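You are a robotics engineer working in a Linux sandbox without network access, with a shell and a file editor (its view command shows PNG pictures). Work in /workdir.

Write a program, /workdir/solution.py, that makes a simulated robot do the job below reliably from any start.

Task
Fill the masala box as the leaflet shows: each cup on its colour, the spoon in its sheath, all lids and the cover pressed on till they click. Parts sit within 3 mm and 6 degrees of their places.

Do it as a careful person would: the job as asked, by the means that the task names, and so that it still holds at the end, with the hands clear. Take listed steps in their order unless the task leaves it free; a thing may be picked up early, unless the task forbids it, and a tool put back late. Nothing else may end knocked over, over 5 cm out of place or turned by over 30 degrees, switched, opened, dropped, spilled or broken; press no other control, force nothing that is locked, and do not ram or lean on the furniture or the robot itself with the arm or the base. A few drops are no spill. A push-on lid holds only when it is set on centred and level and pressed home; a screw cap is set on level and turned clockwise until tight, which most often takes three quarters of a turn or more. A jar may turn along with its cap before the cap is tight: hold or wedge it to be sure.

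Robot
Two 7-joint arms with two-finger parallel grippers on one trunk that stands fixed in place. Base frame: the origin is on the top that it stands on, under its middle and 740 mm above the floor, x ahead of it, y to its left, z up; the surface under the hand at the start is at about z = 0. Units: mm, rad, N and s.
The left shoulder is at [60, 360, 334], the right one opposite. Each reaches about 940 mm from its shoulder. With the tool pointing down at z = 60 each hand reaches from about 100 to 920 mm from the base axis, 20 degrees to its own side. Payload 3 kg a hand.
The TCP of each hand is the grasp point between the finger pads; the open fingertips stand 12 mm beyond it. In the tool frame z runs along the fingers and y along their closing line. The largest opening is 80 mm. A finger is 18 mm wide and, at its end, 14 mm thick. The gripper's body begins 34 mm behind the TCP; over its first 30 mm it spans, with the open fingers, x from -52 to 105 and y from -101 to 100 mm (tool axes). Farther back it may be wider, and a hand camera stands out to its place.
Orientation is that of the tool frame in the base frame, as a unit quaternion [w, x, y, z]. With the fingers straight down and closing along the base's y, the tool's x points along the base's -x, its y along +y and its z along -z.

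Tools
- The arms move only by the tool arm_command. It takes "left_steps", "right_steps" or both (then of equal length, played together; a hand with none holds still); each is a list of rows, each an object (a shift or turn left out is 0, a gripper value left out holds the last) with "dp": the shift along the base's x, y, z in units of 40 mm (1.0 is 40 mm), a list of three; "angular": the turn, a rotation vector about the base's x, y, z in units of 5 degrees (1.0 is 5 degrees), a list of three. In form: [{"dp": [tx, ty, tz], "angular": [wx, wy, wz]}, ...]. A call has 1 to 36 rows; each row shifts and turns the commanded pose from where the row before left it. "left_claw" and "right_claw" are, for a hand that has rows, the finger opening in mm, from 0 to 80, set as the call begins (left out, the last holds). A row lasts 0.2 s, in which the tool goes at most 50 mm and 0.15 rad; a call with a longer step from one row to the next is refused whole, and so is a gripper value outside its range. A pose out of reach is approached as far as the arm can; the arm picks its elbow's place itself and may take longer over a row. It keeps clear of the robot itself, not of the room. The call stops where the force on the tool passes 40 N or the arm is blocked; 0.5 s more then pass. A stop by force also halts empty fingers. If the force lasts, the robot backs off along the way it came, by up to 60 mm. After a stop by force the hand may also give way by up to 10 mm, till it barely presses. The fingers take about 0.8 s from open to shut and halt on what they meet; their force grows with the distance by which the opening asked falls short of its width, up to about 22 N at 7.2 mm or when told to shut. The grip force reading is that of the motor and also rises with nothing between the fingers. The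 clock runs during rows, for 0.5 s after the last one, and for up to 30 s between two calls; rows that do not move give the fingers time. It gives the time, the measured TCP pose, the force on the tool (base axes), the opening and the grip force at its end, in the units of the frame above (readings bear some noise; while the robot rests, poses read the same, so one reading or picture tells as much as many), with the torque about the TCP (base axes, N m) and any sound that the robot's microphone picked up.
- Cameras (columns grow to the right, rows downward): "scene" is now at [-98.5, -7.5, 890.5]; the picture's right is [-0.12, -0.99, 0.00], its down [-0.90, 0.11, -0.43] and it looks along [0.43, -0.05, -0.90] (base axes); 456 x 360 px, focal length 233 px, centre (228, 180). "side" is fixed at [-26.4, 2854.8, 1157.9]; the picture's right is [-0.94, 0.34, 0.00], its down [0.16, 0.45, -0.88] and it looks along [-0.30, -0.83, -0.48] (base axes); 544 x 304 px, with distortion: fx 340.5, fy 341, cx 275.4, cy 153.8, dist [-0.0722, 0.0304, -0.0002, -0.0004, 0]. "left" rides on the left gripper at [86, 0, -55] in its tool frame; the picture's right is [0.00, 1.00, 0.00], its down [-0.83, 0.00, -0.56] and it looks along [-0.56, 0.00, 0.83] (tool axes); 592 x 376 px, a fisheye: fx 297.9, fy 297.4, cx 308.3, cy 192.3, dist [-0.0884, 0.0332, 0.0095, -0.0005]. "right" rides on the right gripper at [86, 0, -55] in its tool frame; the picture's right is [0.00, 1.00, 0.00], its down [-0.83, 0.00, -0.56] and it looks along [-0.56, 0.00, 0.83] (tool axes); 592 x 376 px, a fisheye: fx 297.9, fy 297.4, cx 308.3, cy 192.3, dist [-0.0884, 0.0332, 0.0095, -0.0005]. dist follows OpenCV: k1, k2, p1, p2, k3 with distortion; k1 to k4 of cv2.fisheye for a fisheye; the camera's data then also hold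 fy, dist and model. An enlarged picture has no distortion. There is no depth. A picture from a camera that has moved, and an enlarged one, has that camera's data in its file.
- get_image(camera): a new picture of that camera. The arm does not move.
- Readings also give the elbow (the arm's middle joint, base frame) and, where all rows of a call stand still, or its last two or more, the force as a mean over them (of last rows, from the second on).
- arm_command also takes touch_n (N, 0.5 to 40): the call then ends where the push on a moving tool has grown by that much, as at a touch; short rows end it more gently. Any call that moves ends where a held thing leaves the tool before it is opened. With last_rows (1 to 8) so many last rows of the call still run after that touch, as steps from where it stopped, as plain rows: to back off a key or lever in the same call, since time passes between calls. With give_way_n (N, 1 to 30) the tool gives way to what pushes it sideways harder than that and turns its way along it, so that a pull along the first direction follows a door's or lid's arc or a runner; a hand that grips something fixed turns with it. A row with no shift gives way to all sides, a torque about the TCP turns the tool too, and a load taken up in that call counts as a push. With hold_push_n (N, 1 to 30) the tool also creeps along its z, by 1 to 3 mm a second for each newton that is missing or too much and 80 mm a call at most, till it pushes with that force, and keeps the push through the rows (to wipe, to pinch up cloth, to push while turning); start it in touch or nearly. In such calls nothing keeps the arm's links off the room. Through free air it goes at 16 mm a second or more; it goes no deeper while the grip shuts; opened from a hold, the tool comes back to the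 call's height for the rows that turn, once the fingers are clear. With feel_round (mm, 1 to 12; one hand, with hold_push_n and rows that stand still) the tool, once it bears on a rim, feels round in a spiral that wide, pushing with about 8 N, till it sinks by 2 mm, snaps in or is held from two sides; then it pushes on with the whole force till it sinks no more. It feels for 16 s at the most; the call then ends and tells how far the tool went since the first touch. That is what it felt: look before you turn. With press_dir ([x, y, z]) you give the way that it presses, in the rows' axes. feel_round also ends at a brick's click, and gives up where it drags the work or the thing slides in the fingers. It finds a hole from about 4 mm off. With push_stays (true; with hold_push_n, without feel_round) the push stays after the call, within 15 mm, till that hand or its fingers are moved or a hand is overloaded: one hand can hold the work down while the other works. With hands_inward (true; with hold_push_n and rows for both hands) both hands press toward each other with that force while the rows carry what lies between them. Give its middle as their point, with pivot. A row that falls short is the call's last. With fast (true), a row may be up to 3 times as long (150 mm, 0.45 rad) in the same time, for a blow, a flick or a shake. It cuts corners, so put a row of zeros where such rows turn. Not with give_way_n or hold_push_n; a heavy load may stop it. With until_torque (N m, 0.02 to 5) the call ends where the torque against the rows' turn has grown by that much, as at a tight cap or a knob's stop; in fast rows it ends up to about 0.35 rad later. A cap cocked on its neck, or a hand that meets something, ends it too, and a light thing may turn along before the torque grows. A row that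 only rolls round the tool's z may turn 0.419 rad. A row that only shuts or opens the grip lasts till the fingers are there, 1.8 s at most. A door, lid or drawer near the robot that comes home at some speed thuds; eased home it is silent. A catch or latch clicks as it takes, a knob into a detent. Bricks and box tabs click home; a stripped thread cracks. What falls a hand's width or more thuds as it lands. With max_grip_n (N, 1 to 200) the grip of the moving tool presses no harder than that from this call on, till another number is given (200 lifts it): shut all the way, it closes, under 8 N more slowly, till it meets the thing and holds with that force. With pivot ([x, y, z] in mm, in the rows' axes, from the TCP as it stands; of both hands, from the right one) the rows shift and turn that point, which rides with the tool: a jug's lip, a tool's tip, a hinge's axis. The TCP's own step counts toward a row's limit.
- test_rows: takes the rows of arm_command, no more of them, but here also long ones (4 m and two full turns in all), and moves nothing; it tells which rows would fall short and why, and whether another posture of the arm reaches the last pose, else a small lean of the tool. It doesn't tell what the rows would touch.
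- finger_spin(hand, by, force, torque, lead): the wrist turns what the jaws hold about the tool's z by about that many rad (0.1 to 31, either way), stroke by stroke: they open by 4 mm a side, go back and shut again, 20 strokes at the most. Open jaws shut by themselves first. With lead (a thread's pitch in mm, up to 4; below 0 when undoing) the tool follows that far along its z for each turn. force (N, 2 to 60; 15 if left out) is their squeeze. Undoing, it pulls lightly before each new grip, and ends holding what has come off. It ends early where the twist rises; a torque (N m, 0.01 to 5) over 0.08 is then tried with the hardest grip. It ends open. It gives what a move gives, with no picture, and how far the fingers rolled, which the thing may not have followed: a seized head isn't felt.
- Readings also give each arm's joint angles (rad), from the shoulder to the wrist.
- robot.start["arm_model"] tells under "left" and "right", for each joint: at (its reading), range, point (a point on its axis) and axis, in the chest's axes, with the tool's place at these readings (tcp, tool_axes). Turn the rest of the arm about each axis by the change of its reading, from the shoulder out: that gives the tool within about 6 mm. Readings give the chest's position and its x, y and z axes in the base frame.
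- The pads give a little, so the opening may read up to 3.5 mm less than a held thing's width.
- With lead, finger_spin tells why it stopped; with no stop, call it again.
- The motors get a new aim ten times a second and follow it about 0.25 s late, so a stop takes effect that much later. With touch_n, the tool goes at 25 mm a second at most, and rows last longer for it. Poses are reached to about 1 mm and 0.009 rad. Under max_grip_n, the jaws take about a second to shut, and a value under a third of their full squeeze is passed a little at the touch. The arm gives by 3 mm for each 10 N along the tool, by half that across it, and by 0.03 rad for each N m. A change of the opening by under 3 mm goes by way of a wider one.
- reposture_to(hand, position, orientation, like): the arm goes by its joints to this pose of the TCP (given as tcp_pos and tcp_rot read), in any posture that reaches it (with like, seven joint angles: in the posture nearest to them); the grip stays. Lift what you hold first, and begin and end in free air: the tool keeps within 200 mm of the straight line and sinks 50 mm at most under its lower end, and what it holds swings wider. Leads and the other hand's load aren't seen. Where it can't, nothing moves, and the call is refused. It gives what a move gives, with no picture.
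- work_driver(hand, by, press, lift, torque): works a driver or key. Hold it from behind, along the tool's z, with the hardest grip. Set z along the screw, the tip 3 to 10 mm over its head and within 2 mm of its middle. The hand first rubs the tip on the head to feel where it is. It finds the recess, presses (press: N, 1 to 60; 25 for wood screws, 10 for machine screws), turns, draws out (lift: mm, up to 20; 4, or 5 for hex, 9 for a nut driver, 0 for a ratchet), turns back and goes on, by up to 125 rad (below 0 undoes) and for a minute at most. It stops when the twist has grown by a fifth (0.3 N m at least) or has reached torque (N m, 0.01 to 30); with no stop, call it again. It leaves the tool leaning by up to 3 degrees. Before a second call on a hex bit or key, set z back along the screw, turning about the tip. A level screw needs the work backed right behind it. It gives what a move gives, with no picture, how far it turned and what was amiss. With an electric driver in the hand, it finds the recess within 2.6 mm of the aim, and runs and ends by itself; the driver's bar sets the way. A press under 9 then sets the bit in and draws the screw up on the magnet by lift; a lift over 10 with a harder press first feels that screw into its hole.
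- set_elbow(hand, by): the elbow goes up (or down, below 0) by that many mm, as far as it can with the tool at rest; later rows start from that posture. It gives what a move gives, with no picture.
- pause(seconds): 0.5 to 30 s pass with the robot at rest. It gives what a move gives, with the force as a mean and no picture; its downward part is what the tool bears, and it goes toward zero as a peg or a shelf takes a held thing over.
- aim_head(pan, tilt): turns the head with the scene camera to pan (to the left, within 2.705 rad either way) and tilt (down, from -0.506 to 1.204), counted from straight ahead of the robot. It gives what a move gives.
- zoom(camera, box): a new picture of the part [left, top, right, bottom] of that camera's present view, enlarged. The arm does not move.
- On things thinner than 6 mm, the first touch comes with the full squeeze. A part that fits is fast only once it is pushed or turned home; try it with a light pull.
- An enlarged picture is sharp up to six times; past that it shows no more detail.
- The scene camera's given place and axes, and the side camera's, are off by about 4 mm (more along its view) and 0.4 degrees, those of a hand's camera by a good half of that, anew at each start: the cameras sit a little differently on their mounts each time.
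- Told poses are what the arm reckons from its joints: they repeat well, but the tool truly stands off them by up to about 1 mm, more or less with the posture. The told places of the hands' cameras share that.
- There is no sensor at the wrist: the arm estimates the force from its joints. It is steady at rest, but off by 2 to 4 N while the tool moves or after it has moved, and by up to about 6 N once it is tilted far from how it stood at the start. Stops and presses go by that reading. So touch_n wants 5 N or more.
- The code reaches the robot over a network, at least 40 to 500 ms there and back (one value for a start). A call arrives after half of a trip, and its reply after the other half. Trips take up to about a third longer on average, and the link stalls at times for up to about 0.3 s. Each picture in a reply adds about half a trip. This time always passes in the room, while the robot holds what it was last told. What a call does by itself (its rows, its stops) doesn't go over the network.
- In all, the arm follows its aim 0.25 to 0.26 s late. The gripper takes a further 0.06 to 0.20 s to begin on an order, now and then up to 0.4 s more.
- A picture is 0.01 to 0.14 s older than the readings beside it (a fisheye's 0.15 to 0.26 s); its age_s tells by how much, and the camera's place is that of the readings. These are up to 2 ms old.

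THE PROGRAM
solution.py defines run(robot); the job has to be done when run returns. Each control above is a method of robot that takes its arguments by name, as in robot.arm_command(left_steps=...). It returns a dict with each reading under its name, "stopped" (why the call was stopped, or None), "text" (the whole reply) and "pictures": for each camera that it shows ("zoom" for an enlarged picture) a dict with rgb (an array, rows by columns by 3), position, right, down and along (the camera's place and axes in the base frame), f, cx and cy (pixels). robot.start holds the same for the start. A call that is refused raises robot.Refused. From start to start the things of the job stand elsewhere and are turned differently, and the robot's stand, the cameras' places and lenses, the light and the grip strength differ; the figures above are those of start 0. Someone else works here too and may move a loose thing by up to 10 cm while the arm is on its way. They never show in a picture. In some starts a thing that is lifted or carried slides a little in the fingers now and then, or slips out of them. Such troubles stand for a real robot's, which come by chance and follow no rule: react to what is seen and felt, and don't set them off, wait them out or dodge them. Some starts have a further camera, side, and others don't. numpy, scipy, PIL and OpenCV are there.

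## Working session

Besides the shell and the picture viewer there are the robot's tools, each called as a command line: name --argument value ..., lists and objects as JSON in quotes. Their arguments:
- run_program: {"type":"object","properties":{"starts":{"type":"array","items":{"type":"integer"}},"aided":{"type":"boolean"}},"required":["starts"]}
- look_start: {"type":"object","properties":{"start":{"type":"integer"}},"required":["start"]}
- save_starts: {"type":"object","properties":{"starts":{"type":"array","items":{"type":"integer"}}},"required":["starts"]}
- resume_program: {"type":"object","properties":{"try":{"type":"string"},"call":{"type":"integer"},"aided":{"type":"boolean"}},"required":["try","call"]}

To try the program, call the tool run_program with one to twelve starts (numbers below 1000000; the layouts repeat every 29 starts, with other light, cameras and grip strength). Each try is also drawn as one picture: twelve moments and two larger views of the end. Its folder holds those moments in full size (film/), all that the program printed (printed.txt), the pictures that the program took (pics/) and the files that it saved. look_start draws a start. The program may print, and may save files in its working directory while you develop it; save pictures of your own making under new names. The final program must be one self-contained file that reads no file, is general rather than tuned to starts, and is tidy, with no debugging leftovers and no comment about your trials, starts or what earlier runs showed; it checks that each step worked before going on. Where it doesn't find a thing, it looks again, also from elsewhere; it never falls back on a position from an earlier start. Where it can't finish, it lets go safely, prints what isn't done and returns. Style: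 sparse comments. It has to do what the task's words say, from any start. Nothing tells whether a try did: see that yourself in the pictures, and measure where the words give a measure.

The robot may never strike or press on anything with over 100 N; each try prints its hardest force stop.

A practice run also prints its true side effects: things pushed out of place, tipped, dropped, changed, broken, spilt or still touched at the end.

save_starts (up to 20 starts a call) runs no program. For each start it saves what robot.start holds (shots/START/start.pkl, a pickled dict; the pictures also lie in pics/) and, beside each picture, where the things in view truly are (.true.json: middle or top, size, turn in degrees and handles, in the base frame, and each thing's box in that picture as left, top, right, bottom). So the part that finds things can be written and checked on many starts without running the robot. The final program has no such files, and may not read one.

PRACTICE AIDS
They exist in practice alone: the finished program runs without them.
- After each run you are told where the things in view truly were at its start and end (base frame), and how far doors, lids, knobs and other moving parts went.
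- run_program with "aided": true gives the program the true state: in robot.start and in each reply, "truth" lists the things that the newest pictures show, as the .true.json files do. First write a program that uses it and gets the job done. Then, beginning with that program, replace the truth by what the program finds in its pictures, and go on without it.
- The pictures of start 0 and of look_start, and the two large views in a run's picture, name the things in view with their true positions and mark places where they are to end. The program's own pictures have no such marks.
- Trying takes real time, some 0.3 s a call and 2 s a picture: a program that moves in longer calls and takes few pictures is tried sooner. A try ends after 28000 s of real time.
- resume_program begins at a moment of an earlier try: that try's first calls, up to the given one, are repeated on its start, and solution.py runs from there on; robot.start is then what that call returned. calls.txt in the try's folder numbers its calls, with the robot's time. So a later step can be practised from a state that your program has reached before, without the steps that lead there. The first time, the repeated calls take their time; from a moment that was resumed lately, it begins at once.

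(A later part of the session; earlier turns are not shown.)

```bash
cd /workdir/dev/src; cat 24_find.py 25_fallen.py 26_mount.py 30_arm.py
```

```text
# ---------------------------------------------------------------- finding things

def tint(rgb):
    red, green, blue = np.moveaxis(np.log(rgb + 8), -1, 0)
    return np.stack([red - green, green - blue, np.log(rgb.max(-1) + 8)], -1)


def floor_kinds(rgb):
    """Where the table and where a board shows."""
    warm, yellow, bright = np.moveaxis(tint(rgb), -1, 0)
    return ((warm < -0.07) & (warm > -0.3) & (yellow > 0.02) & (yellow < 0.26),
            (warm > 0.1) & (warm < 0.38) & (yellow > -0.02) & (yellow < 0.2) & (bright > 3.5) & (bright < 4.85))


def from_above(view, height, step, slant=0.95):
    """A level grid of points under the camera, their colours, and which of them are seen."""
    reach = (view.origin[2] - height) * np.tan(slant)
    x, y = (np.arange(max(low, middle - reach), min(high, middle + reach), step)
            for middle, (low, high) in zip(view.origin, WORK_AREA))
    points = np.stack(np.broadcast_arrays(x[:, None], y, height), -1)
    uv = view.project(points)
    return points, view.sample(view.rgb, uv), (view.sample(view.clear, uv) > 0.99) & (apart(points, view.origin) < reach)


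def peaks(score, least, spacing, most):
    top = (score >= cv2.dilate(score, np.ones((spacing, spacing)))) & (score > least)
    return np.argwhere(top)[np.argsort(-score[top])[:most]]


def ring_places(view, radius, height, least, most):
    """Where a level or tilted ring of this radius may lie."""
    step = 1.5 if radius < 50 else 2.5
    points, rgb, seen = from_above(view, height, step)
    edges = widened(edge_field(rgb) * seen[..., None], 2.0)
    edges /= np.maximum(np.linalg.norm(edges, axis=-1, keepdims=True), 1)
    half, round_, best = int(radius / step) + 3, ring(1, 0, 360)[:, :2], 0
    for squash, angle in [(1, 0)] + [(0.8, a) for a in np.radians([0, 45, 90, 135]) if radius < 50]:
        axes = rot(2, angle)[:2, :2]
        cells = np.round(round_ * [squash, 1] @ axes.T * radius / step).astype(int) + half
        x, y = unit(round_ / [squash, 1] @ axes.T).T
        kernel = np.zeros((2 * half + 1, 2 * half + 1, 2), np.float32)
        np.add.at(kernel, (cells[:, 1], cells[:, 0]), np.stack([x * x - y * y, 2 * x * y], 1) / 360)
        best = np.maximum(best, sum(cv2.filter2D(edges[..., k], -1, kernel[..., k], borderType=cv2.BORDER_CONSTANT)
                                    for k in (0, 1)))
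    return [points[i, j] for i, j in peaks(best * seen, least, 2 * half - 5, most)]


def on_floor(view, point, radius):
    around = point * [1, 1, 0] + ring(radius, 6, 36)
    return np.sum(np.any(floor_kinds(view.colour(around)), 0) & view.shows(around)) > 8


def tint_gap(seen, spice):
    return np.linalg.norm((seen - SPICE_TINTS[spice]) * [1, 0.7, 0.3], axis=-1)


def filling(view, cup):
    """The colour of what is in a cup."""
    return tint(np.median(view.colour(place(np.vstack([ring(r, 31, 24) for r in (9, 13, 16)]), cup.pos, cup.axes)), 0))


def settle(view, thing, leeway, starts=40):
    """Fits a thing that stands on the table, on a board, or tilted on a board's edge."""
    top = np.median(SHAPES[thing.kind][:, 2])
    sight = view.origin - thing.at(top)

    def standing(height):
        return replace(thing, axes=np.eye(3), pos=thing.at(top) + sight * (height + top - thing.at(top)[2]) / sight[2] - top * UP)

    lean = 0.15 if thing.kind == "cover" else 0.5
    loose = [fit(view, guess, [leeway, leeway, rise, lean, lean, 0], starts=starts)
             for guess, rise in ((standing(7.5), 2.5), (thing, 5))]
    fits = [fit(view, standing(height), [leeway, leeway, 0.4, 0, 0, 0], starts=16) for height in (0, BOARD_TOP)]
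    if thing.kind == "cover":
        return max(fits + loose, key=lambda t: t.score)
    return max(fits + [t for t in loose if 0.06 < t.tilt < 0.6], key=lambda t: t.score - 0.02 * (t.tilt > 0))


def as_kind(kind, point, eye):
    """A thing of this kind near the table, its top on the line of sight through a point."""
    top = np.median(SHAPES[kind][:, 2])
    return Thing(kind, point + (eye - point) * (top + 6 - point[2]) / (eye - point)[2] - top * UP)


def small_things(view, kinds):
    """What may be cups, lids or capped cups."""
    for spot in ring_places(view, 26, 25, 0.3, 16):
        if between(view.origin - spot, UP) < 0.8 and on_floor(view, spot, 40):
            best = max((fit(view, as_kind(kind, spot, view.origin), [12, 12, 8, 0.5, 0.5, 0], starts=20) for kind in kinds),
                       key=lambda t: t.score)
            if best.score > 0.55 and view.shows(best.at(20) + ring(28, 0, 20)).mean() > 0.7:
                yield best


def identify(view, thing, kinds):
    """Which of the kinds a small thing is, from an enlarged picture."""
    top = thing.at(np.median(SHAPES[thing.kind][:, 2]))
    guesses = [thing if kind == thing.kind else as_kind(kind, top, view.origin) for kind in kinds]
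    return max((settle(view, guess, 6, 24) for guess in guesses), key=lambda t: t.score)


def hidden_in_box(points, eye, seated):
    """Which points are hidden by the wall or by seated cups; all in the box's axes."""
    def lifted(height):
        return points + (eye - points) * (np.maximum(height - points[..., 2:], 0) / (eye[2] - points[..., 2:]))

    hidden = apart(lifted(66), np.zeros(3)) > 98
    for spice in seated:
        for height in (15, 30, 43):
            hidden |= (points[..., 2] < 30) & (apart(lifted(height), SEATS[spice]) < 29.5)
    return hidden


def box_inside(view, box, seated):
    """The edges in the box that can be seen: free seats and the lids of seated cups."""
    shape = np.vstack([raised(LID_TOP[::2], seat + UP * LID_ON_CUP) if spice in seated
                       else raised(SHAPES["disc"], seat) for spice, seat in SEATS.items()])
    return shape[~hidden_in_box(shape[:, :3], (view.origin - box.pos) @ box.axes, seated)]


def fit_box(view, box, seated, leeway):
    inside = box_inside(view, box, seated)
    box = fit(view, box, leeway, np.vstack([SHAPES["rim"], inside]), starts=16)
    return replace(box, score=min(box.score, agreement(view, inside, box)))


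def measure_box(view, box, seated, offset):
    """The box, placed best at the seat or sheath that has this offset."""
    box = fit_box(view, replace(box, pos=box.pos * [1, 1, 0]), seated, [8, 8, 1, 0, 0, 0.1])
    if box.score < 0.45:
        return None
    if not offset[:2].any():
        return box
    detail = raised(SHAPES["sheath"], SHEATH * [1, 1, 0]) if offset is SHEATH else raised(SHAPES["disc"], offset)
    detail = detail[~hidden_in_box(detail[:, :3], (view.origin - box.pos) @ box.axes, seated)]
    near = fit(view, box, [1.5, 1.5, 0, 0, 0, 0], detail, starts=8) if len(detail) > 10 else box
    return near if near.score > 0.6 else box


def seat_tints(view, box, seated):
    """The colour at each seat that can be seen."""
    eye, tints = (view.origin - box.pos) @ box.axes, {}
    for spice, seat in SEATS.items():
        spots = seat + ring(18, 30 * (spice in seated), 20)
        points = place(spots, box.pos, box.axes)
        seen = view.shows(points) & ~hidden_in_box(spots, eye, seated)
        if seen.sum() > 8:
            tints[spice] = tint(np.median(view.colour(points[seen]), 0))
    return tints


def boxes(view, seated):
    for spot in ring_places(view, 99, 66, 0.3, 2):
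        rim = fit(view, Thing("box", spot * [1, 1, 0]), [12, 12, 3, 0, 0, 0], SHAPES["rim"], starts=8)
        options = []
        for yaw in np.radians(np.arange(0, 360, 6)):
            box = replace(rim, axes=rot(2, yaw))
            gaps = [min(tint_gap(seen, spice), 0.7) for spice, seen in seat_tints(view, box, seated).items()]
            if len(gaps) > 3:
                options.append((np.mean(gaps) - 0.2 * agreement(view, box_inside(view, box, seated), box, 4.0), yaw))
        if options and rim.score > 0.4:
            box = fit_box(view, replace(rim, axes=rot(2, min(options)[1])), seated, [6, 6, 3, 0, 0, 0.15])
            if box.score > 0.45:
                yield box


def covers(view):
    for spot in ring_places(view, 99, 20, 0.3, 2):
        cover = fit(view, Thing("cover", spot - 12 * UP), [14, 14, 8, 0.15, 0.15, 0], starts=20)
        if cover.score > 0.55 and on_floor(view, spot, 60):
            yield cover


def holders(view):
    points, rgb, seen = from_above(view, BOARD_TOP + 20, 1.5, 0.7)
    warm, yellow, bright = np.moveaxis(tint(rgb), -1, 0)
    wood = seen & (warm > 0.08) & (warm < 0.32) & (yellow > 0.22) & (yellow < 0.6) & (bright > 4.5)
    share = [cv2.blur(wood.astype(np.float32), (size, size)) for size in (13, 31)]
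    for i, j in peaks(share[0] - 2 * share[1], 0.12, 21, 5):
        holder = fit(view, Thing("holder", points[i, j] - 20 * UP), [7, 7, 0, 0, 0, 0], starts=12)
        if holder.score > 0.5 and on_floor(view, holder.pos, 20):
            yield holder


def measure_holder(view, thing):
    """The spoon's holder, or the spoon that stands in it."""
    holder = fit(view, replace(thing, kind="holder"), [8, 8, 1, 0, 0, 0], starts=20)
    if holder.score < 0.4:
        return None
    if thing.kind == "holder":
        return holder
    yaws = rot(2, np.radians(np.arange(0, 360, 3)))
    scores = agreement(view, SHAPES["bowl"], replace(holder, axes=yaws), 2.0)
    spoon = replace(holder, kind="spoon", axes=yaws[np.argmax(scores)])
    spoon = fit(view, spoon, [0.7, 0.7, 0.5, 0.03, 0.03, 0.1], SHAPES["bowl"], starts=12)
    return spoon if spoon.score > 0.3 else None


def best_of(sightings, spacing):
    """One thing for each place, from (camera's place, thing) pairs: the clearest sighting of the likeliest kind."""
    def worth(pair):
        return pair[1].score - 0.3 * between(pair[0] - pair[1].pos, UP) ** 2

    things, rest = [], sorted(sightings, key=worth, reverse=True)
    while rest:
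        middle = rest[0][1].at(20)
        same = [pair for pair in rest if apart(pair[1].at(20), middle) < spacing]
        rest = [pair for pair in rest if apart(pair[1].at(20), middle) >= spacing]
        things.append(max(same, key=lambda pair: sum((worth(p) - 0.4) ** 2 for p in same if p[1].kind == pair[1].kind))[1])
    return things


def name_cups(cups, spices):
    """Gives each spice the cup of its colour."""
    if not cups or not spices:
        return []
    cost = np.array([[tint_gap(cup.tint, spice) - 0.3 * cup.score for spice in spices] for cup in cups])
    return [replace(cups[i], spice=spices[j]) for i, j in zip(*linear_sum_assignment(np.minimum(cost, 0.3)))
            if cost[i, j] < 0.3]


def floor_grid():
    x, y = (np.arange(low, high, FLOOR_STEP) for low, high in WORK_AREA)
    return np.stack(np.broadcast_arrays(x[:, None], y, 4.0), -1)


def floor_seen(view):
    return np.array(floor_kinds(view.colour(floor_grid()))) & view.shows(floor_grid())


def map_room(floor, room):
    """Finds the boards, the walls and the leaflet from where table and boards were seen."""
    points = floor_grid()
    x, y = points[:, 0, 0], points[0, :, 1]
    table, board = (cv2.morphologyEx(m.astype(np.uint8), cv2.MORPH_OPEN, np.ones((3, 3))) for m in floor)
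    soft = [cv2.GaussianBlur(m.astype(np.float32), None, 20 / FLOOR_STEP) for m in (table & ~board, board & ~table)]
    room.floor = np.dstack([points[..., :2], BOARD_TOP * (soft[1] + 1e-3) / (soft[0] + soft[1] + 2e-3)])
    free = (table | board) > 0
    room.right_wall = y[np.argmax(free[(x > 150) & (x < 600)].mean(0) > 0.4)]
    room.back_wall = x[np.nonzero(free.sum(1) > 100 / FLOOR_STEP)[0].max(initial=len(x) // 2)]
    for thing in room.things:
        free |= apart(points, thing.pos) < SIZE[thing.kind][0] + 8
    taken = ~free & (x[:, None] > 400) & (x[:, None] < room.back_wall - 60) & (y > room.right_wall + 20) & (y < 480)
    taken = cv2.morphologyEx(taken.astype(np.uint8), cv2.MORPH_OPEN, np.ones((11, 41)))
    count, labels, stats, _ = cv2.connectedComponentsWithStats(taken)
    if count > 1:
        rows, columns = np.nonzero(labels == 1 + np.argmax(stats[1:, cv2.CC_STAT_AREA]))
        room.leaflet = (x[rows.min()] - 5, y[columns.min()] - 10, y[columns.max()] + 10)


# ---------------------------------------------------------------- finding what has fallen

FALLEN_TILTS = {"lid": (0, 35, 70, 120, 150, 180), "capped": (0, 40, 85, 150), "cup": (0,), "cover": (0, 15, 30),
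                "spoon": (0, -90)}
EMPTY_BOX = np.vstack([SHAPES["rim"], circle(98, 4, 72), *(
    raised(circle(*edge, 24), seat) for seat in SEATS.values() for edge in ((25.2, 0), (27.3, 5), (29.3, 5), (29.3, 0)))])


def odd_places(view, room, near):
    """Where edges of all directions gather that belong to no known thing, the likeliest first."""
    points, rgb, seen = from_above(view.without([thing.hull() for thing in room.things]), 20, 1.5, 0.85)
    edges = edge_field(rgb) * (seen & (room.gap(points) > 0))[..., None]
    edges *= np.sum(edges ** 2, -1, keepdims=True) ** 2
    mixed = (cv2.GaussianBlur(np.linalg.norm(edges, axis=-1), None, 12)
             - np.linalg.norm(cv2.GaussianBlur(edges, None, 12), axis=-1))
    spots = [points[i, j] for i, j in peaks(mixed * np.exp(-apart(points, near) / 200), 0.004, 41, 6)]
    return [spot for spot in spots if on_floor(view, spot, 45)]


def unexplained(view, things):
    """The same view, less the edges of these things."""
    view, keep = copy(view), np.ones(view.clear.shape, np.uint8)
    for thing in things:
        shape = EMPTY_BOX if thing.kind == "box" else SHAPES[thing.kind]
        points, _, seen = outline(view, shape, thing.pos, thing.axes)
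        along = 3.8 * shape[:, 3:6] @ thing.axes.T
        dashes = view.project(np.stack([points - along, points + along], 1)[seen > 0])
        cv2.polylines(keep, dashes.round().astype(np.int32), False, 0, int(1.6 / view.pixel(thing.pos)) + 1)
    view.fields = {0: edge_field(view.rgb) * keep[..., None]}
    return view


def fallen_poses(kind, floor, tilt, count=10000):
    """Random poses round a point of the floor; what lies nearly level may also lie on other things."""
    radius, height = SIZE[kind]
    axes = rot(2, RANDOM.uniform(-np.pi, np.pi, count)) @ rot(1, np.radians(RANDOM.normal(tilt, 5 * (kind != "spoon"), count)))
    pos = floor + RANDOM.uniform(-1, 1, (count, 3)) * (20 + radius / 3) - height / 2 * axes[..., 2]
    under = RANDOM.choice([0, 0, 4, 8, 12, 12, 30, 45, 60][:9 if tilt < 45 else 6], count)
    pos[:, 2] = floor[2] + 4 * bool(tilt) if kind == "spoon" else under - np.min(axes[:, 2] @ Thing(kind, 0 * UP).hull().T, 1)
    return pos, axes


def fit_rolled(view, spoon, leeway, roll):
    """Fits a spoon that has rolled by so much; one that lies is told as if it had not."""
    shape = ALL_ROUND["spoon"]
    found = fit(view, replace(spoon, axes=spoon.axes @ rot(2, roll)), leeway * np.array([1, 1, 0, 0, 0, 0.04]), shape, starts=8)
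    score = min(agreement(view, part, found) for part in np.split(shape, [48]))
    return replace(found, axes=found.axes @ rot(2, -roll * (spoon.tilt > 1)), score=score)


def fit_fallen(view, thing, leeway, starts=24):
    if thing.kind == "spoon":
        return max((fit_rolled(view, thing, leeway, roll) for roll in (-0.9, -0.6, 0, 0.6, 0.9)), key=lambda t: t.score)
    free = [1, 1, 2] + [1.2 / SIZE[thing.kind][0]] * 3
    return fit(view, thing, leeway * np.array(free), ALL_ROUND[thing.kind], starts=starts)


def any_way_up(view, kind, floor):
    """Fits of a fallen thing near a point of the floor."""
    blur = 2.0 ** max(np.round(np.log2((0.6 + SIZE[kind][0] / 40) / view.pixel(floor))), 0)
    found = []
    for tilt in FALLEN_TILTS[kind]:
        pos, axes = fallen_poses(kind, floor, tilt)
        best = np.argsort(-agreement(view, ALL_ROUND[kind][::5], Thing(kind, pos, axes), blur))[:6]
        found += [fit_fallen(view, Thing(kind, pos[i], axes[i], fallen=True), 6, 12) for i in best]
    found = [fit_fallen(view, thing, 3) for thing in sorted(found, key=lambda t: -t.score)[:6]]
    return [thing for thing in found if -10 < thing.hull()[:, 2].min() < (75 if thing.tilt < 0.7 else 22)]
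def mount_error(shots, box):
    """How a hand camera is shifted and turned on its mount (tool axes), from (view, tool axes) of the empty box."""
    leeway = np.r_[3, 3, 3, 0.006, 0.006, 0.006, 20, 20, 0.1]
    change, views = np.zeros(9), [copy(view) for view, _ in shots]
    for blur in np.repeat([8.0, 4.0, 2.0, 1.0], 5):
        firmness, force = np.diag(leeway ** -2.0), -change / leeway ** 2
        moved = replace(box, pos=box.pos * [1, 1, 0] + [*change[6:8], 0], axes=rot(2, change[8]) @ box.axes)
        for view, (told, tool) in zip(views, shots):
            view.origin, view.axes = told.origin + tool @ change[:3], turn(tool @ change[3:6]) @ told.axes
            shape = np.vstack([SHAPES["rim"], box_inside(view, moved, ())])
            points, across, seen = outline(view, shape, moved.pos, moved.axes)
            match, offset, clear = pull(view, points, across, blur)
            slope = np.hstack([-across @ tool, -np.cross(points - view.origin, across) @ tool,
                               across[:, :2], np.cross(points - moved.pos, across)[:, 2:]])
            weighted = slope.T * seen * clear * match / (blur * view.pixel(moved.pos)) ** 2
            firmness, force = firmness + weighted @ slope, force + weighted @ offset
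        change += np.linalg.solve(firmness, force)
    return change[:6], replace(moved, score=min(agreement(view, SHAPES["rim"], moved) for view in views))
# ---------------------------------------------------------------- the arms

UPPER_ARM = np.array([82.5, 0.0, 316.0])
FOREARM = np.array([-82.5, 0.0, 384.0])
WRIST_TO_TCP = np.array([-88.0, 0.0, 207.0])
# Balls (x, y, z, radius) round the right arm's shoulder, upper arm, elbow, forearm and wrist; the left mirrors it.
LINK_BALLS = [np.array(b, float) for b in (
    [(0, 60, 0, 62), (0, -60, 0, 62)],
    [(0, 0, 100, 62), (0, 0, 200, 62), (10, 0, 270, 55)],
    [(0, 55, 0, 60), (0, -55, 0, 60), (-72, 0, 40, 55), (-82, 0, 110, 60)],
    [(0, 0, -200, 58), (0, 60, -120, 50), (0, 75, -50, 50), (0, 70, 0, 55)],
    [(0, 0, 0, 52), (-88, 0, -30, 42), (-88, 0, 0, 50), (-88, 0, 60, 47)])]
LINK_RADII = np.concatenate(LINK_BALLS)[:, 3]
WRIST_BALLS = 7
HAND_BODY = np.array(
    [(x, y, z) for x in (-22, 22) for y in np.linspace(-101, 101, 9) for z in (-34, -50, -67, -83, -100)]
    + [(x, y, z) for x, z in ((-37, -40), (-52, -45), (-52, -64), (-52, -83), (94, -48), (107, -67), (70, -65))
       for y in (-18, 0, 18)], float)


def finger_points(opening):
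    half = opening / 2
    return np.array([(s * x, t * (half + y), z) for s in (-1, 0, 1) for t in (-1, 1)
                     for x, y, z in ((9, 0, 12), (9, 14, 12), (10, 14, -3), (11, 22, -12), (13, 31, -22))])


def hand_bodies(opening):
    """Convex bodies round the fingers and the palm."""
    fingers = finger_points(opening)
    fingers = np.vstack([fingers, fingers * [1, 1, 0] - 34 * UP]) * [1.15, 1, 1]
    palm = np.array([(x, y, z) for x in (25, -25) for y in np.linspace(-105, 105, 15) for z in (-30, -60)], float)
    return [palm] + [np.vstack([fingers[s * fingers[:, 1] > 0] + [0, s * y, 1] for y in (-0.5, 2)]) for s in (1, -1)]


class Arm:
    """Kinematics of one arm, with what is known of its hand."""

    def __init__(self, name, model, chest):
        self.name = name
        self.shoulder = np.add(chest, model["point"][0])
        self.low, self.high = np.array(model["range"]).T
        self.sign = np.ones(7)
        self.sign[::2] = np.sign(model["axis"][0][2])
        self.mount = None
        self.load = None
        self.opening = 80.0
        self.rest = None
        self.refused = []

    def forward(self, q):
        """TCP, tool axes and the middles of the link balls for rows of joint angles."""
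        q = np.atleast_2d(q) * self.sign
        r1 = rot(2, q[:, 0])
        r3 = r1 @ rot(1, q[:, 1]) @ rot(2, q[:, 2])
        r4 = r3 @ rot(1, q[:, 3])
        r5 = r4 @ rot(2, q[:, 4])
        r6 = r5 @ rot(1, q[:, 5])
        shoulder = np.tile(self.shoulder, (len(q), 1))
        elbow = shoulder + r3 @ UPPER_ARM
        wrist = elbow + r4 @ FOREARM
        frames = zip(LINK_BALLS, (shoulder, shoulder, elbow, wrist, wrist), (r1, r3, r4, r5, r6))
        balls = np.concatenate([place(b[:, :3] * [1, self.sign[0], 1], origin, axes) for b, origin, axes in frames], 1)
        return wrist + r6 @ WRIST_TO_TCP, r6 @ rot(2, q[:, 6]), balls

    def inverse(self, tcp, axes, roll):
        """Joint angles (4 branches, n, 7) for n poses, each with its last joint given; NaN if none."""
        r6 = axes @ rot(2, -roll)
        reach = tcp - self.shoulder - r6 @ WRIST_TO_TCP
        a, b = np.linalg.norm(UPPER_ARM), np.linalg.norm(FOREARM)
        v6 = np.einsum("nij,ni->nj", r6, reach)
        found = []
        with np.errstate(invalid="ignore"):
            q4 = (np.arccos((np.sum(reach ** 2, -1) - a * a - b * b) / (2 * a * b))
                  + between(UPPER_ARM, UP) + between(FOREARM, UP))
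            v4 = rot(1, -q4) @ UPPER_ARM + FOREARM
            for s in (1, -1):
                q6 = s * np.arccos(v4[:, 2] / np.hypot(v6[:, 0], v6[:, 2])) - np.arctan2(v6[:, 0], v6[:, 2])
                v5 = np.einsum("nij,nj->ni", rot(1, q6), v6)
                q5 = np.arctan2(0, v4[:, 0]) - np.arctan2(v5[:, 1], v5[:, 0])
                r3 = r6 @ rot(1, -q6) @ rot(2, -q5) @ rot(1, -q4)
                for t in (1, -1):
                    found.append(np.stack([
                        np.arctan2(t * r3[:, 1, 2], t * r3[:, 0, 2]), t * np.arccos(r3[:, 2, 2]),
                        np.arctan2(t * r3[:, 2, 1], -t * r3[:, 2, 0]), q4, q5, q6, roll], -1))
        middle = (self.low + self.high) / 2
        return wrap(np.array(found) * self.sign - middle) + middle

    def plain_roll(self, tcp, axes):
        """The last joint's angle that puts the wrist between the shoulder and the tool."""
        outward = np.einsum("nij,ni->nj", axes, (tcp - self.shoulder) * [1, 1, 0])
        return -np.arctan2(-outward[:, 1], -outward[:, 0])

    def slack(self, q):
        return np.nan_to_num(np.minimum(q - self.low, self.high - q).min(-1), nan=-1.0)
```

```bash
cd /workdir/dev/src; cat 40_rig.py 50_eyes.py 55_grips.py
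```

```text
# ---------------------------------------------------------------- moving

REST = np.array([330.0, 520.0, 520.0])
MAST_TOP = np.array([-10.0, 0.0, 950.0])


@dataclass
class Approach:
    """The tool's way from free air, through a gate, to where it works."""
    axes: np.ndarray
    start: np.ndarray
    gate: np.ndarray
    end: np.ndarray
    cost: float = 0.0


def pose_only(axes, tcp, cost=0.0):
    return Approach(axes, tcp, tcp, tcp, cost)


class Rig:
    """Moves the arms without touching the room."""

    def __init__(self, robot, room):
        self.robot, self.room, self.state = robot, room, robot.start
        self.arms = [Arm(name, robot.start["arm_model"][name], robot.start["chest position"])
                     for name in ("left", "right")]
        self.failed, self.dropped = [], None
        self.still = self.clicked = False
        for arm, side in zip(self.arms, (1, -1)):
            tcp, axes = REST[None] * [1, side, 1], tool_down([0.0])
            options = arm.inverse(tcp, axes, arm.plain_roll(tcp, axes))[:, 0]
            arm.rest = min(options[arm.slack(options) > 0.1], key=lambda q: abs(q[2]) + abs(q[4]))

    def read(self, arm, what):
        return np.array(self.state[f"{arm.name}_{what}"])

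    def pose(self, arm):
        return self.read(arm, "tcp_pos"), Rotation.from_quat(np.roll(self.read(arm, "tcp_rot"), -1)).as_matrix()

    def joints(self, arm):
        return self.read(arm, "joint angles")

    def other(self, arm):
        return self.arms[arm is self.arms[0]]

    def hand_gap(self, tcp, axes, opening, load=None, skip=()):
        """The distance of a hand and its load to the room, and their points."""
        body = place(HAND_BODY if load is None else np.vstack([HAND_BODY, load.hull()]), tcp, axes)
        fingers = place(finger_points(opening), tcp, axes)
        gaps = self.room.gap(body, skip), self.room.above_floor(body), self.room.gap(fingers, skip, True)
        return np.concatenate(gaps, -1).min(-1), np.concatenate([body, fingers], -2)

    def gaps(self, arm, q, other_q, opening, load=None, skip=()):
        """For rows of joint angles: the distances to the room and to what the robot keeps free round itself."""
        tcp, axes, balls = arm.forward(q)
        room, hand = self.hand_gap(tcp, axes, opening, load, skip)
        links = np.minimum(self.room.gap(balls[:, 4:], skip), self.room.above_floor(balls[:, 4:])) - LINK_RADII[4:]
        room = np.minimum(room, links.min(1))
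        points = np.concatenate([balls[:, 4:], hand], 1)
        radii = np.concatenate([LINK_RADII[4:], np.zeros(hand.shape[1])])
        far = len(LINK_RADII) - 4 - WRIST_BALLS
        own = np.minimum(self.base_gap(points[:, far:], arm.shoulder),
                         self.ball_gap(points[:, far:], balls[:, :3], LINK_RADII[:3]) - 27) - radii[far:]
        other = self.other(arm)
        other_tcp, other_axes, other_balls = other.forward(other_q)
        other_hand = place(np.array([(0, -70, -55), (0, 70, -55), (0, 0, -25), (80, 0, -55)]), other_tcp, other_axes)
        rest = np.min([
            self.ball_gap(points, np.concatenate([other_balls, other_hand], 1), np.r_[LINK_RADII, [55] * 4]) - 72,
            self.base_gap(points, other.shoulder) - 4, self.column_gap(points, MAST_TOP, 92)], 0)
        return room, np.minimum(own.min(1), (rest - radii).min(1))

    def base_gap(self, points, shoulder):
        foot = np.maximum(apart(points, shoulder) - 104, points[..., 2] - 155)
        return np.minimum(foot, self.column_gap(points, shoulder, 80))

    @staticmethod
    def column_gap(points, top, radius):
        return np.hypot(apart(points, top), np.maximum(points[..., 2] - top[2], 0)) - radius

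    @staticmethod
    def ball_gap(points, middles, radii):
        return np.min([np.linalg.norm(points - middles[:, None, k], axis=-1) - r for k, r in enumerate(radii)], 0)

    def postures(self, arm, approaches, opening, skip=(), nearness=0.4, enough=4):
        """The feasible approaches as (cost, approach, joint angles at its start), best first."""
        if approaches:
            ends = (np.array([getattr(a, k) for a in approaches]) for k in ("end", "axes"))
            approaches = [a for a, gap in zip(approaches, self.hand_gap(*ends, opening, None, skip)[0]) if gap > 2]
        if not approaches:
            return []
        spread = np.radians(np.arange(-180, 180, 10))
        which = np.repeat(np.arange(len(approaches)), len(spread))
        axes, start, gate, end, cost = (np.array([getattr(a, k) for a in approaches], float)[which]
                                        for k in ("axes", "start", "gate", "end", "cost"))
        for way in self.failed:
            cost += 3 * ((np.linalg.norm(end - way.end, axis=1) < 20) & (np.abs(axes - way.axes).max((1, 2)) < 0.5))
        roll = arm.plain_roll(end, axes) + np.tile(spread, len(approaches))
        q = np.array([arm.inverse(tcp, axes, roll) for tcp in (start, gate, end)])
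        slack, sweep = arm.slack(q).min(0), np.ptp(q, axis=0)
        branch, i = np.nonzero((slack > 0.07) & (sweep[..., 3:].max(-1) < 0.8))
        q, slack, sweep = q[:, branch, i], slack[branch, i], sweep[branch, i]
        cost = (cost[i] + 5 * np.maximum(0.3 - slack, 0) + 0.6 * np.abs(q[2, :, 2]) + 0.4 * np.abs(q[2, :, 4])
                + 0.5 * sweep.max(1, initial=0) + nearness * np.abs(q[0] - self.joints(arm)).max(1, initial=0))
        for refused in arm.refused:
            cost += 3 * (np.abs(q[0] - refused).max(1, initial=0) < 0.4)
        found, other_q = {}, self.other(arm).rest
        for batch in np.array_split(np.argsort(cost), max(1, len(cost) // 60)):
            if not len(batch) or (len(found) >= enough and cost[batch[0]] > min(f[0] for f in found.values())):
                break
            room, own = np.minimum(self.gaps(arm, q[0, batch], other_q, opening, arm.load, skip),
                                   self.gaps(arm, q[2, batch], other_q, opening, None, skip))
            total = cost[batch] + 0.15 * np.maximum(20 - room, 0) + 0.2 * np.maximum(12 - own, 0)
            for k in np.nonzero((room > 2) & (own > 0))[0]:
                n = which[i[batch[k]]]
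                if total[k] < found.get(n, [np.inf])[0]:
                    found[n] = (total[k], approaches[n], q[0, batch[k]])
        return sorted(found.values(), key=lambda f: f[0])

    def handiest(self, approaches):
        return min(self.arms, key=lambda arm: min((f[0] for f in self.postures(arm, approaches, arm.opening)), default=np.inf))

    def route(self, arm, goal):
        """Joint angles to pass through on a clear way to the goal, by a lazily checked road map."""
        start = self.joints(arm)
        gaps = partial(self.gaps, arm, other_q=self.joints(self.other(arm)), opening=arm.opening, load=arm.load)
        upright = arm.load.axes if arm.load and not arm.load.fallen else DOWN
        tcp, axes, _ = arm.forward([start, goal])
        room, own = gaps([start, goal])
        least_room, least_own = min(15, room.min() - 1), min(11, own.min() - 2)
        lowest = min(tcp[:, 2].min() - 15, 130)
        lean = 1.2 if arm.load is None else 0.3 if arm.load.kind == "cup" else 0.7
        lean = max(lean, between(axes @ upright[:, 2], UP).max() + 0.05)

        def fine(q):
            p, r, _ = arm.forward(q)
            a, b = gaps(q)
            return (a > least_room) & (b > least_own) & (p[:, 2] > lowest) & (between(r @ upright[:, 2], UP) < lean)

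        def clear(a, b):
            return fine(np.linspace(a, b, int(np.abs(a - b).max() / 0.04) + 3)[1:-1]).all()

        if clear(start, goal):
            return [goal]
        n = 6000
        share = RANDOM.uniform(-0.1, 1.1, (n, 1))
        via = tcp[0] + share * (tcp[1] - tcp[0]) + RANDOM.normal(size=(n, 3)) * [70, 70, 50] + [15, 0, 25]
        level = rot(2, RANDOM.uniform(-np.pi, np.pi, n)) @ upright.T
        nodes = arm.inverse(via, level, RANDOM.uniform(-np.pi, np.pi, n)).reshape(-1, 7)
        nodes = nodes[arm.slack(nodes) > 0.1]
        detour = np.linalg.norm(nodes - start, axis=1) + np.linalg.norm(nodes - goal, axis=1)
        nodes = nodes[np.argsort(detour * RANDOM.uniform(1, 1.5, len(nodes)))[:700]]
        nodes = np.vstack([start, goal, nodes[fine(nodes)][:350]])
        length = np.linalg.norm(nodes[:, None] - nodes, axis=-1)
        cost, passed = length + 0.25 * length ** 2 + 0.5, set()
        for _ in range(400):
            _, before = dijkstra(cost, indices=0, return_predecessors=True)
            if before[1] < 0:
                break
            way = [1]
            while way[0]:
                way.insert(0, before[way[0]])
            for a, b in zip(way, way[1:]):
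                if (a, b) not in passed and not clear(nodes[a], nodes[b]):
                    cost[a, b] = cost[b, a] = 0
                    break
                passed.add((a, b))
            else:
                k, short = 0, []
                while way[k] != 1:
                    k = next(j for j in range(len(way) - 1, k, -1) if j == k + 1 or clear(nodes[way[k]], nodes[way[j]]))
                    short.append(nodes[way[k]])
                return short
        raise NoWay(f"no clear way for the {arm.name} arm")

    def ask(self, control, **arguments):
        """Runs one of the robot's controls and listens for a click."""
        try:
            reply = getattr(self.robot, control)(**arguments)
        except self.robot.Refused as why:
            raise NoWay(f"{control} was refused: {why}")
        self.clicked |= any(line.startswith("heard") and ("snap" in line or "click" in line)
                            for line in reply["text"].split("\n"))
        return reply

    def call(self, arm, control, **arguments):
        """Moves an arm and makes sure that the hand still has its load."""
        self.state, self.still = self.ask(control, **arguments), control == "pause"
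        arm.opening = max(float(self.read(arm, "width")), 0.0)
        if arm.load and (arm.opening < 4 or "left the" in (self.state["stopped"] or "")):
            self.dropped, arm.load = arm.load.carried(*self.pose(arm)), None
            raise Slipped(f"the {self.dropped.kind} slipped out of the {arm.name} hand")

    def repose(self, arm, goal, halvings=2):
        """Goes by the joints; in halves where the tool would swing wide or the robot finds no way."""
        start = self.joints(arm)
        tcp, axes, _ = arm.forward(np.linspace(start, goal, 17))
        wide = (np.linalg.norm(tcp - np.linspace(tcp[0], tcp[-1], 17), axis=1).max() > 170
                or tcp[:, 2].min() < tcp[[0, -1], 2].min() - 40)
        if not wide:
            try:
                self.call(arm, "reposture_to", hand=arm.name, position=tcp[-1].tolist(), like=goal.tolist(),
                          orientation=np.roll(Rotation.from_matrix(axes[-1]).as_quat(), 1).tolist())
                if self.state["stopped"]:
                    raise Trouble(self.state["stopped"])
                return
            except NoWay:
                if not halvings:
                    raise
        for q in ((start + goal) / 2, goal):
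            self.repose(arm, q, halvings - (not wide))

    def travel(self, arm, goal):
        if np.abs(goal - self.joints(arm)).max() > 0.02:
            for q in self.route(arm, goal):
                self.repose(arm, q)

    def park(self, arm):
        if np.abs(arm.rest - self.joints(arm)).max() > 0.15:
            self.travel(arm, arm.rest)

    def rows(self, arm, legs, axes):
        """Rows from the tool's pose through (place, row length) pairs; the first leg also turns it."""
        here, now = self.pose(arm)
        spin, rows = Rotation.from_matrix(axes @ now.T).as_rotvec(), []
        for there, step in legs:
            n = int(max(1, np.ceil(np.linalg.norm(there - here) / step), np.ceil(np.linalg.norm(spin) / 0.1)))
            rows += [{"dp": ((there - here) / n / 40).tolist(), "angular": (np.degrees(spin) / n / 5).tolist()}] * n
            here, spin = there, np.zeros(3)
        return {f"{arm.name}_steps": rows}

    def reaches(self, arm, way):
        rows = self.rows(arm, [(way.gate, 25), (way.end, 25)], way.axes)
        return "every row is in reach" in self.ask("test_rows", **rows)["text"]

    def go(self, arm, approaches, skip=()):
        """Goes to the start of the best approach that the arm can follow."""
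        self.park(self.other(arm))
        why = f"the {arm.name} arm cannot get there"
        for _ in range(6):
            found = self.postures(arm, approaches, arm.opening, skip)
            if not found:
                break
            _, way, q = found[0]
            approaches = [other for other in approaches if other is not way]
            try:
                self.travel(arm, q)
                if way.end is way.start or self.reaches(arm, way):
                    return way
            except NoWay as trouble:
                why = trouble
            arm.refused.append(q)
        raise NoWay(why)

    def slide(self, arm, legs, axes=None, **options):
        """Straight moves; tells whether something stopped them."""
        self.call(arm, "arm_command", **self.rows(arm, legs, self.pose(arm)[1] if axes is None else axes), **options)
        return bool(self.state["stopped"]) or "hand out of reach" in self.state["text"]

    def calm(self, arm):
        if not self.still:
            self.call(arm, "pause", seconds=0.5)

    def stay(self, arm, rows=1, **options):
        self.call(arm, "arm_command", **{f"{arm.name}_steps": [{}] * rows}, **options)

    def grip(self, arm, opening, force=200):
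        self.stay(arm, **{f"{arm.name}_claw": float(opening)}, max_grip_n=force)
        return arm.opening
# ---------------------------------------------------------------- looking

CAMERA = np.array([86.0, 0.0, -55.0])


def outlooks(point, distance=350):
    """Poses in which the hand camera looks down on a point."""
    sight = rot(1, np.radians(-24)) @ UP
    axes = [(tool_down(yaw, np.radians(pitch)), cost) for pitch, cost in ((24, 0), (12, 0.5)) for yaw in YAWS]
    return [pose_only(a, point - a @ (distance * sight + CAMERA), cost) for a, cost in axes]


def poses_over(box):
    """Poses in which the hand camera keeps the box in view while the hand rolls."""
    offsets = np.vstack([ring(0, 170, 1), ring(30, 180, 6), ring(65, 210, 6)])
    return [pose_only(tool_down(yaw), box.pos + offset, np.hypot(*offset[:2]) / 30) for offset in offsets for yaw in YAWS[::2]]


def slant_outlooks(thing, distance=210):
    """Poses in which the hand camera sees a thing aslant."""
    poses = []
    for pitch, cost in ((0, 0), (15, 0), (30, 0.6)):
        for aside in (-0.6, -0.3, 0, 0.3, 0.6):
            sight = unit(np.array([-0.4, aside, 1]))
            for axes in tool_down(YAWS, np.radians(pitch)):
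                slant = between(-axes @ sight, thing.axis)
                if 0.55 < slant < 0.85:
                    poses.append(pose_only(axes, thing.at(25) - axes @ (distance * sight + CAMERA), cost))
    return poses


class Eyes:
    """Takes pictures with the hand cameras."""

    def __init__(self, rig):
        self.rig, self.lenses, self.balance = rig, {}, {}
        for arm in rig.arms:
            picture, (tcp, axes) = rig.state["pictures"][arm.name], rig.pose(arm)
            origin, camera = self.told(picture)
            self.lenses[arm] = Lens(picture, (origin - tcp) @ axes, axes.T @ camera)
            self.balance[arm] = np.ones(3, np.float32)

    @staticmethod
    def told(picture):
        return np.array(picture["position"]), np.array([picture["right"], picture["down"], picture["along"]]).T

    def view(self, arm, picture):
        tcp, axes = self.rig.pose(arm)
        origin, camera = self.told(picture)
        if arm.mount is not None:
            origin, camera = origin + axes @ arm.mount[:3], turn(axes @ arm.mount[3:]) @ camera
        view = View(picture, origin, camera).without(place(body, tcp, axes) for body in hand_bodies(arm.opening))
        if view.fisheye is not None:
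            shanks = [(11, s * (arm.opening / 2 + y), -z) for s in (1, -1) for y in range(13, 21) for z in range(16, 25)]
            grey = np.median(view.colour(place(np.array(shanks), tcp, axes)), 0)
            self.balance[arm] = grey.mean() / grey
        view.rgb *= self.balance[arm]
        return view

    def past_load(self, arm, view):
        if arm.load is None or arm.load.kind == "cover":
            return view
        return view.without([arm.load.carried(*self.rig.pose(arm)).hull()])

    def wide(self, arm):
        self.rig.calm(arm)
        return self.past_load(arm, self.view(arm, self.rig.ask("get_image", camera=arm.name)["pictures"][arm.name]))

    def close(self, arm, points):
        """An enlarged picture that takes in these points."""
        self.rig.calm(arm)
        lens, (tcp, axes) = self.lenses[arm], self.rig.pose(arm)
        uv = lens.project((points - tcp) @ axes)
        half = np.clip(np.ptp(uv, axis=0).max() / 2 + 22, 60, lens.size.min() / 2)
        middle = np.clip((uv.min(0) + uv.max(0)) / 2, half, lens.size - half)
        box = np.clip(np.r_[middle - half, middle + half], 0, np.tile(lens.size, 2))
        return self.view(arm, self.rig.ask("zoom", camera=arm.name, box=box.tolist())["pictures"]["zoom"])
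# ---------------------------------------------------------------- holding and placing

# Opening before the grip, width when held, and squeeze.
GRIPS = {"lid": (30, 13, 200), "capped": (30, 13, 200), "cup": (70, 52, 200), "cover": (46, 26, 200),
         "spoon": (28, 15.7, 12)}
RIM_GRIPS = {"lid": (78, 58.5, 200), "capped": GRIPS["cup"]}
HANDLE_GRIP = (16, 7, 200)
PITCH_COSTS = {0: 0, 15: 0.1, 30: 0.8, -15: 0.8, 40: 1.6, -27: 2, 50: 2.5, -38: 3, 58: 3.2, -48: 4, 70: 4, 85: 4.5}


def handle_hold(pitch, height):
    """A lying spoon in the tool's axes, with the fingertips just clear of the floor."""
    c, s = np.cos(np.radians(pitch)), abs(np.sin(np.radians(pitch)))
    tcp = np.array([12 * s + 9 * abs(c) - 3, 0, height + 12 * c])
    return Thing("spoon", np.zeros(3)).seen_from(tcp, tool_down(np.pi * (pitch < 0), np.radians(pitch)))


def holds(kind, awkward=False):
    """The ways to hold a kind of thing, plainest first: the thing in the tool's axes, with a cost."""
    thing = Thing(kind, np.zeros(3))
    if kind == "spoon" and awkward:
        return ([(handle_hold(pitch, 19), 0) for pitch in (-42, 62)]
                + [(handle_hold(pitch, height), 6) for pitch in (90, -90, 73, -70, 107, -110) for height in (18, 6)])
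    if kind == "spoon":
        return [(thing.seen_from(np.array([-5, 0, 53]), tool_down(yaw, np.radians(pitch))), cost)
                for yaw, pitch, cost in ((0, -10, 0), (np.pi, 10, 3))]
    tips = {"lid": 12.5, "capped": 12.5 + LID_ON_CUP, "cup": 10, "cover": 16}[kind]
    found = []
    for pitch, cost in PITCH_COSTS.items():
        c, s = np.cos(np.radians(pitch)), abs(np.sin(np.radians(pitch)))
        for lean, shy in ((0, 3), (0.17, 0), (-0.17, 0), (0.17, 3), (-0.17, 3)) if awkward else ((0, 0),):
            tcp = [np.sign(pitch) * (np.clip(12 * s - 9 * c, 0, 8.2) + shy), 0, tips + 12 * c + 9 * s + 20 * abs(lean)]
            found.append((thing.seen_from(np.array(tcp), rot(0, lean) @ tool_down(0, np.radians(pitch))), cost + shy / 3))
    # What lies upside down is taken across its rim, to be turned over.
    for pitch in (92, 115, 130, 143, 160) if awkward and kind in RIM_GRIPS else ():
        axes = tool_down(0, np.radians(pitch))
        found.append((thing.seen_from((4.5 if kind == "lid" else 12) * UP - 5 * axes[:, 2], axes), pitch / 20))
    return found


def pitch_of(hold):
    return np.degrees(np.arctan2(hold.axis[0], -hold.axis[2]))


def grip_for(hold):
    if hold.kind == "spoon" and abs(pitch_of(hold)) > 30:
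        return HANDLE_GRIP
    return (RIM_GRIPS if pitch_of(hold) > 90 else GRIPS)[hold.kind]


def squared(load):
    """A load as the closing pads leave it: midway between them and square to their faces."""
    height = SIZE[load.kind][1] - 5
    axes = swing(load.axis, load.axis * [1, 0, 1]) @ load.axes
    return replace(load, axes=axes, pos=load.at(height) * [1, 0, 1] - height * axes[:, 2])


@dataclass
class Berth:
    """Where a thing's foot is or is to be, fixed to the thing that is looked at for it."""
    on: Thing
    offset: tuple = (0, 0, 0)
    lift: float = 25
    back: tuple = (0, 0, -70)
    pitches: tuple = (-180, 180)

    @property
    def foot(self):
        return self.on.pos + self.on.axes @ self.offset

    @property
    def skip(self):
        return () if self.on.kind == "box" else (self.on,)

    def outskirts(self):
        """What a picture of the berth has to take in."""
        if self.on.kind in ("box", "spot"):
            return self.foot + np.vstack([ring(60, z, 8) for z in (0, 30)])
        return self.on.hull()

    def way(self, hold, axes):
        """The approach that turns the tool least from these axes."""
        # What is held too steeply for the hand to clear the table is set down on its edge.
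        lean, pitch = 0, pitch_of(hold)
        if self.on.kind == "spot" and hold.kind != "spoon":
            lean = np.radians(pitch - np.clip(pitch, -36, 65 if hold.kind == "capped" else 60 if pitch > 90 else 50))
        if hold.kind == "spoon":
            axes = self.on.axes @ hold.axes.T
        else:
            axes = swing(axes @ rot(1, lean) @ hold.axis, self.on.axis) @ axes
        end = self.foot + SIZE[hold.kind][0] * abs(np.sin(lean)) * UP - axes @ hold.pos
        gate = end + self.lift * (-axes[:, 2] if self.on.fallen else self.on.axis)
        return Approach(axes, gate + axes @ self.back, gate, end)

    def ways(self, hold):
        yaws = [0.0] if hold.kind == "spoon" else np.radians(np.arange(0, 360, 10))
        return [self.way(hold, self.on.axes @ rot(2, yaw) @ hold.axes.T) for yaw in yaws]

    def suits(self, hold):
        return self.pitches[0] < pitch_of(hold) < self.pitches[1]
```

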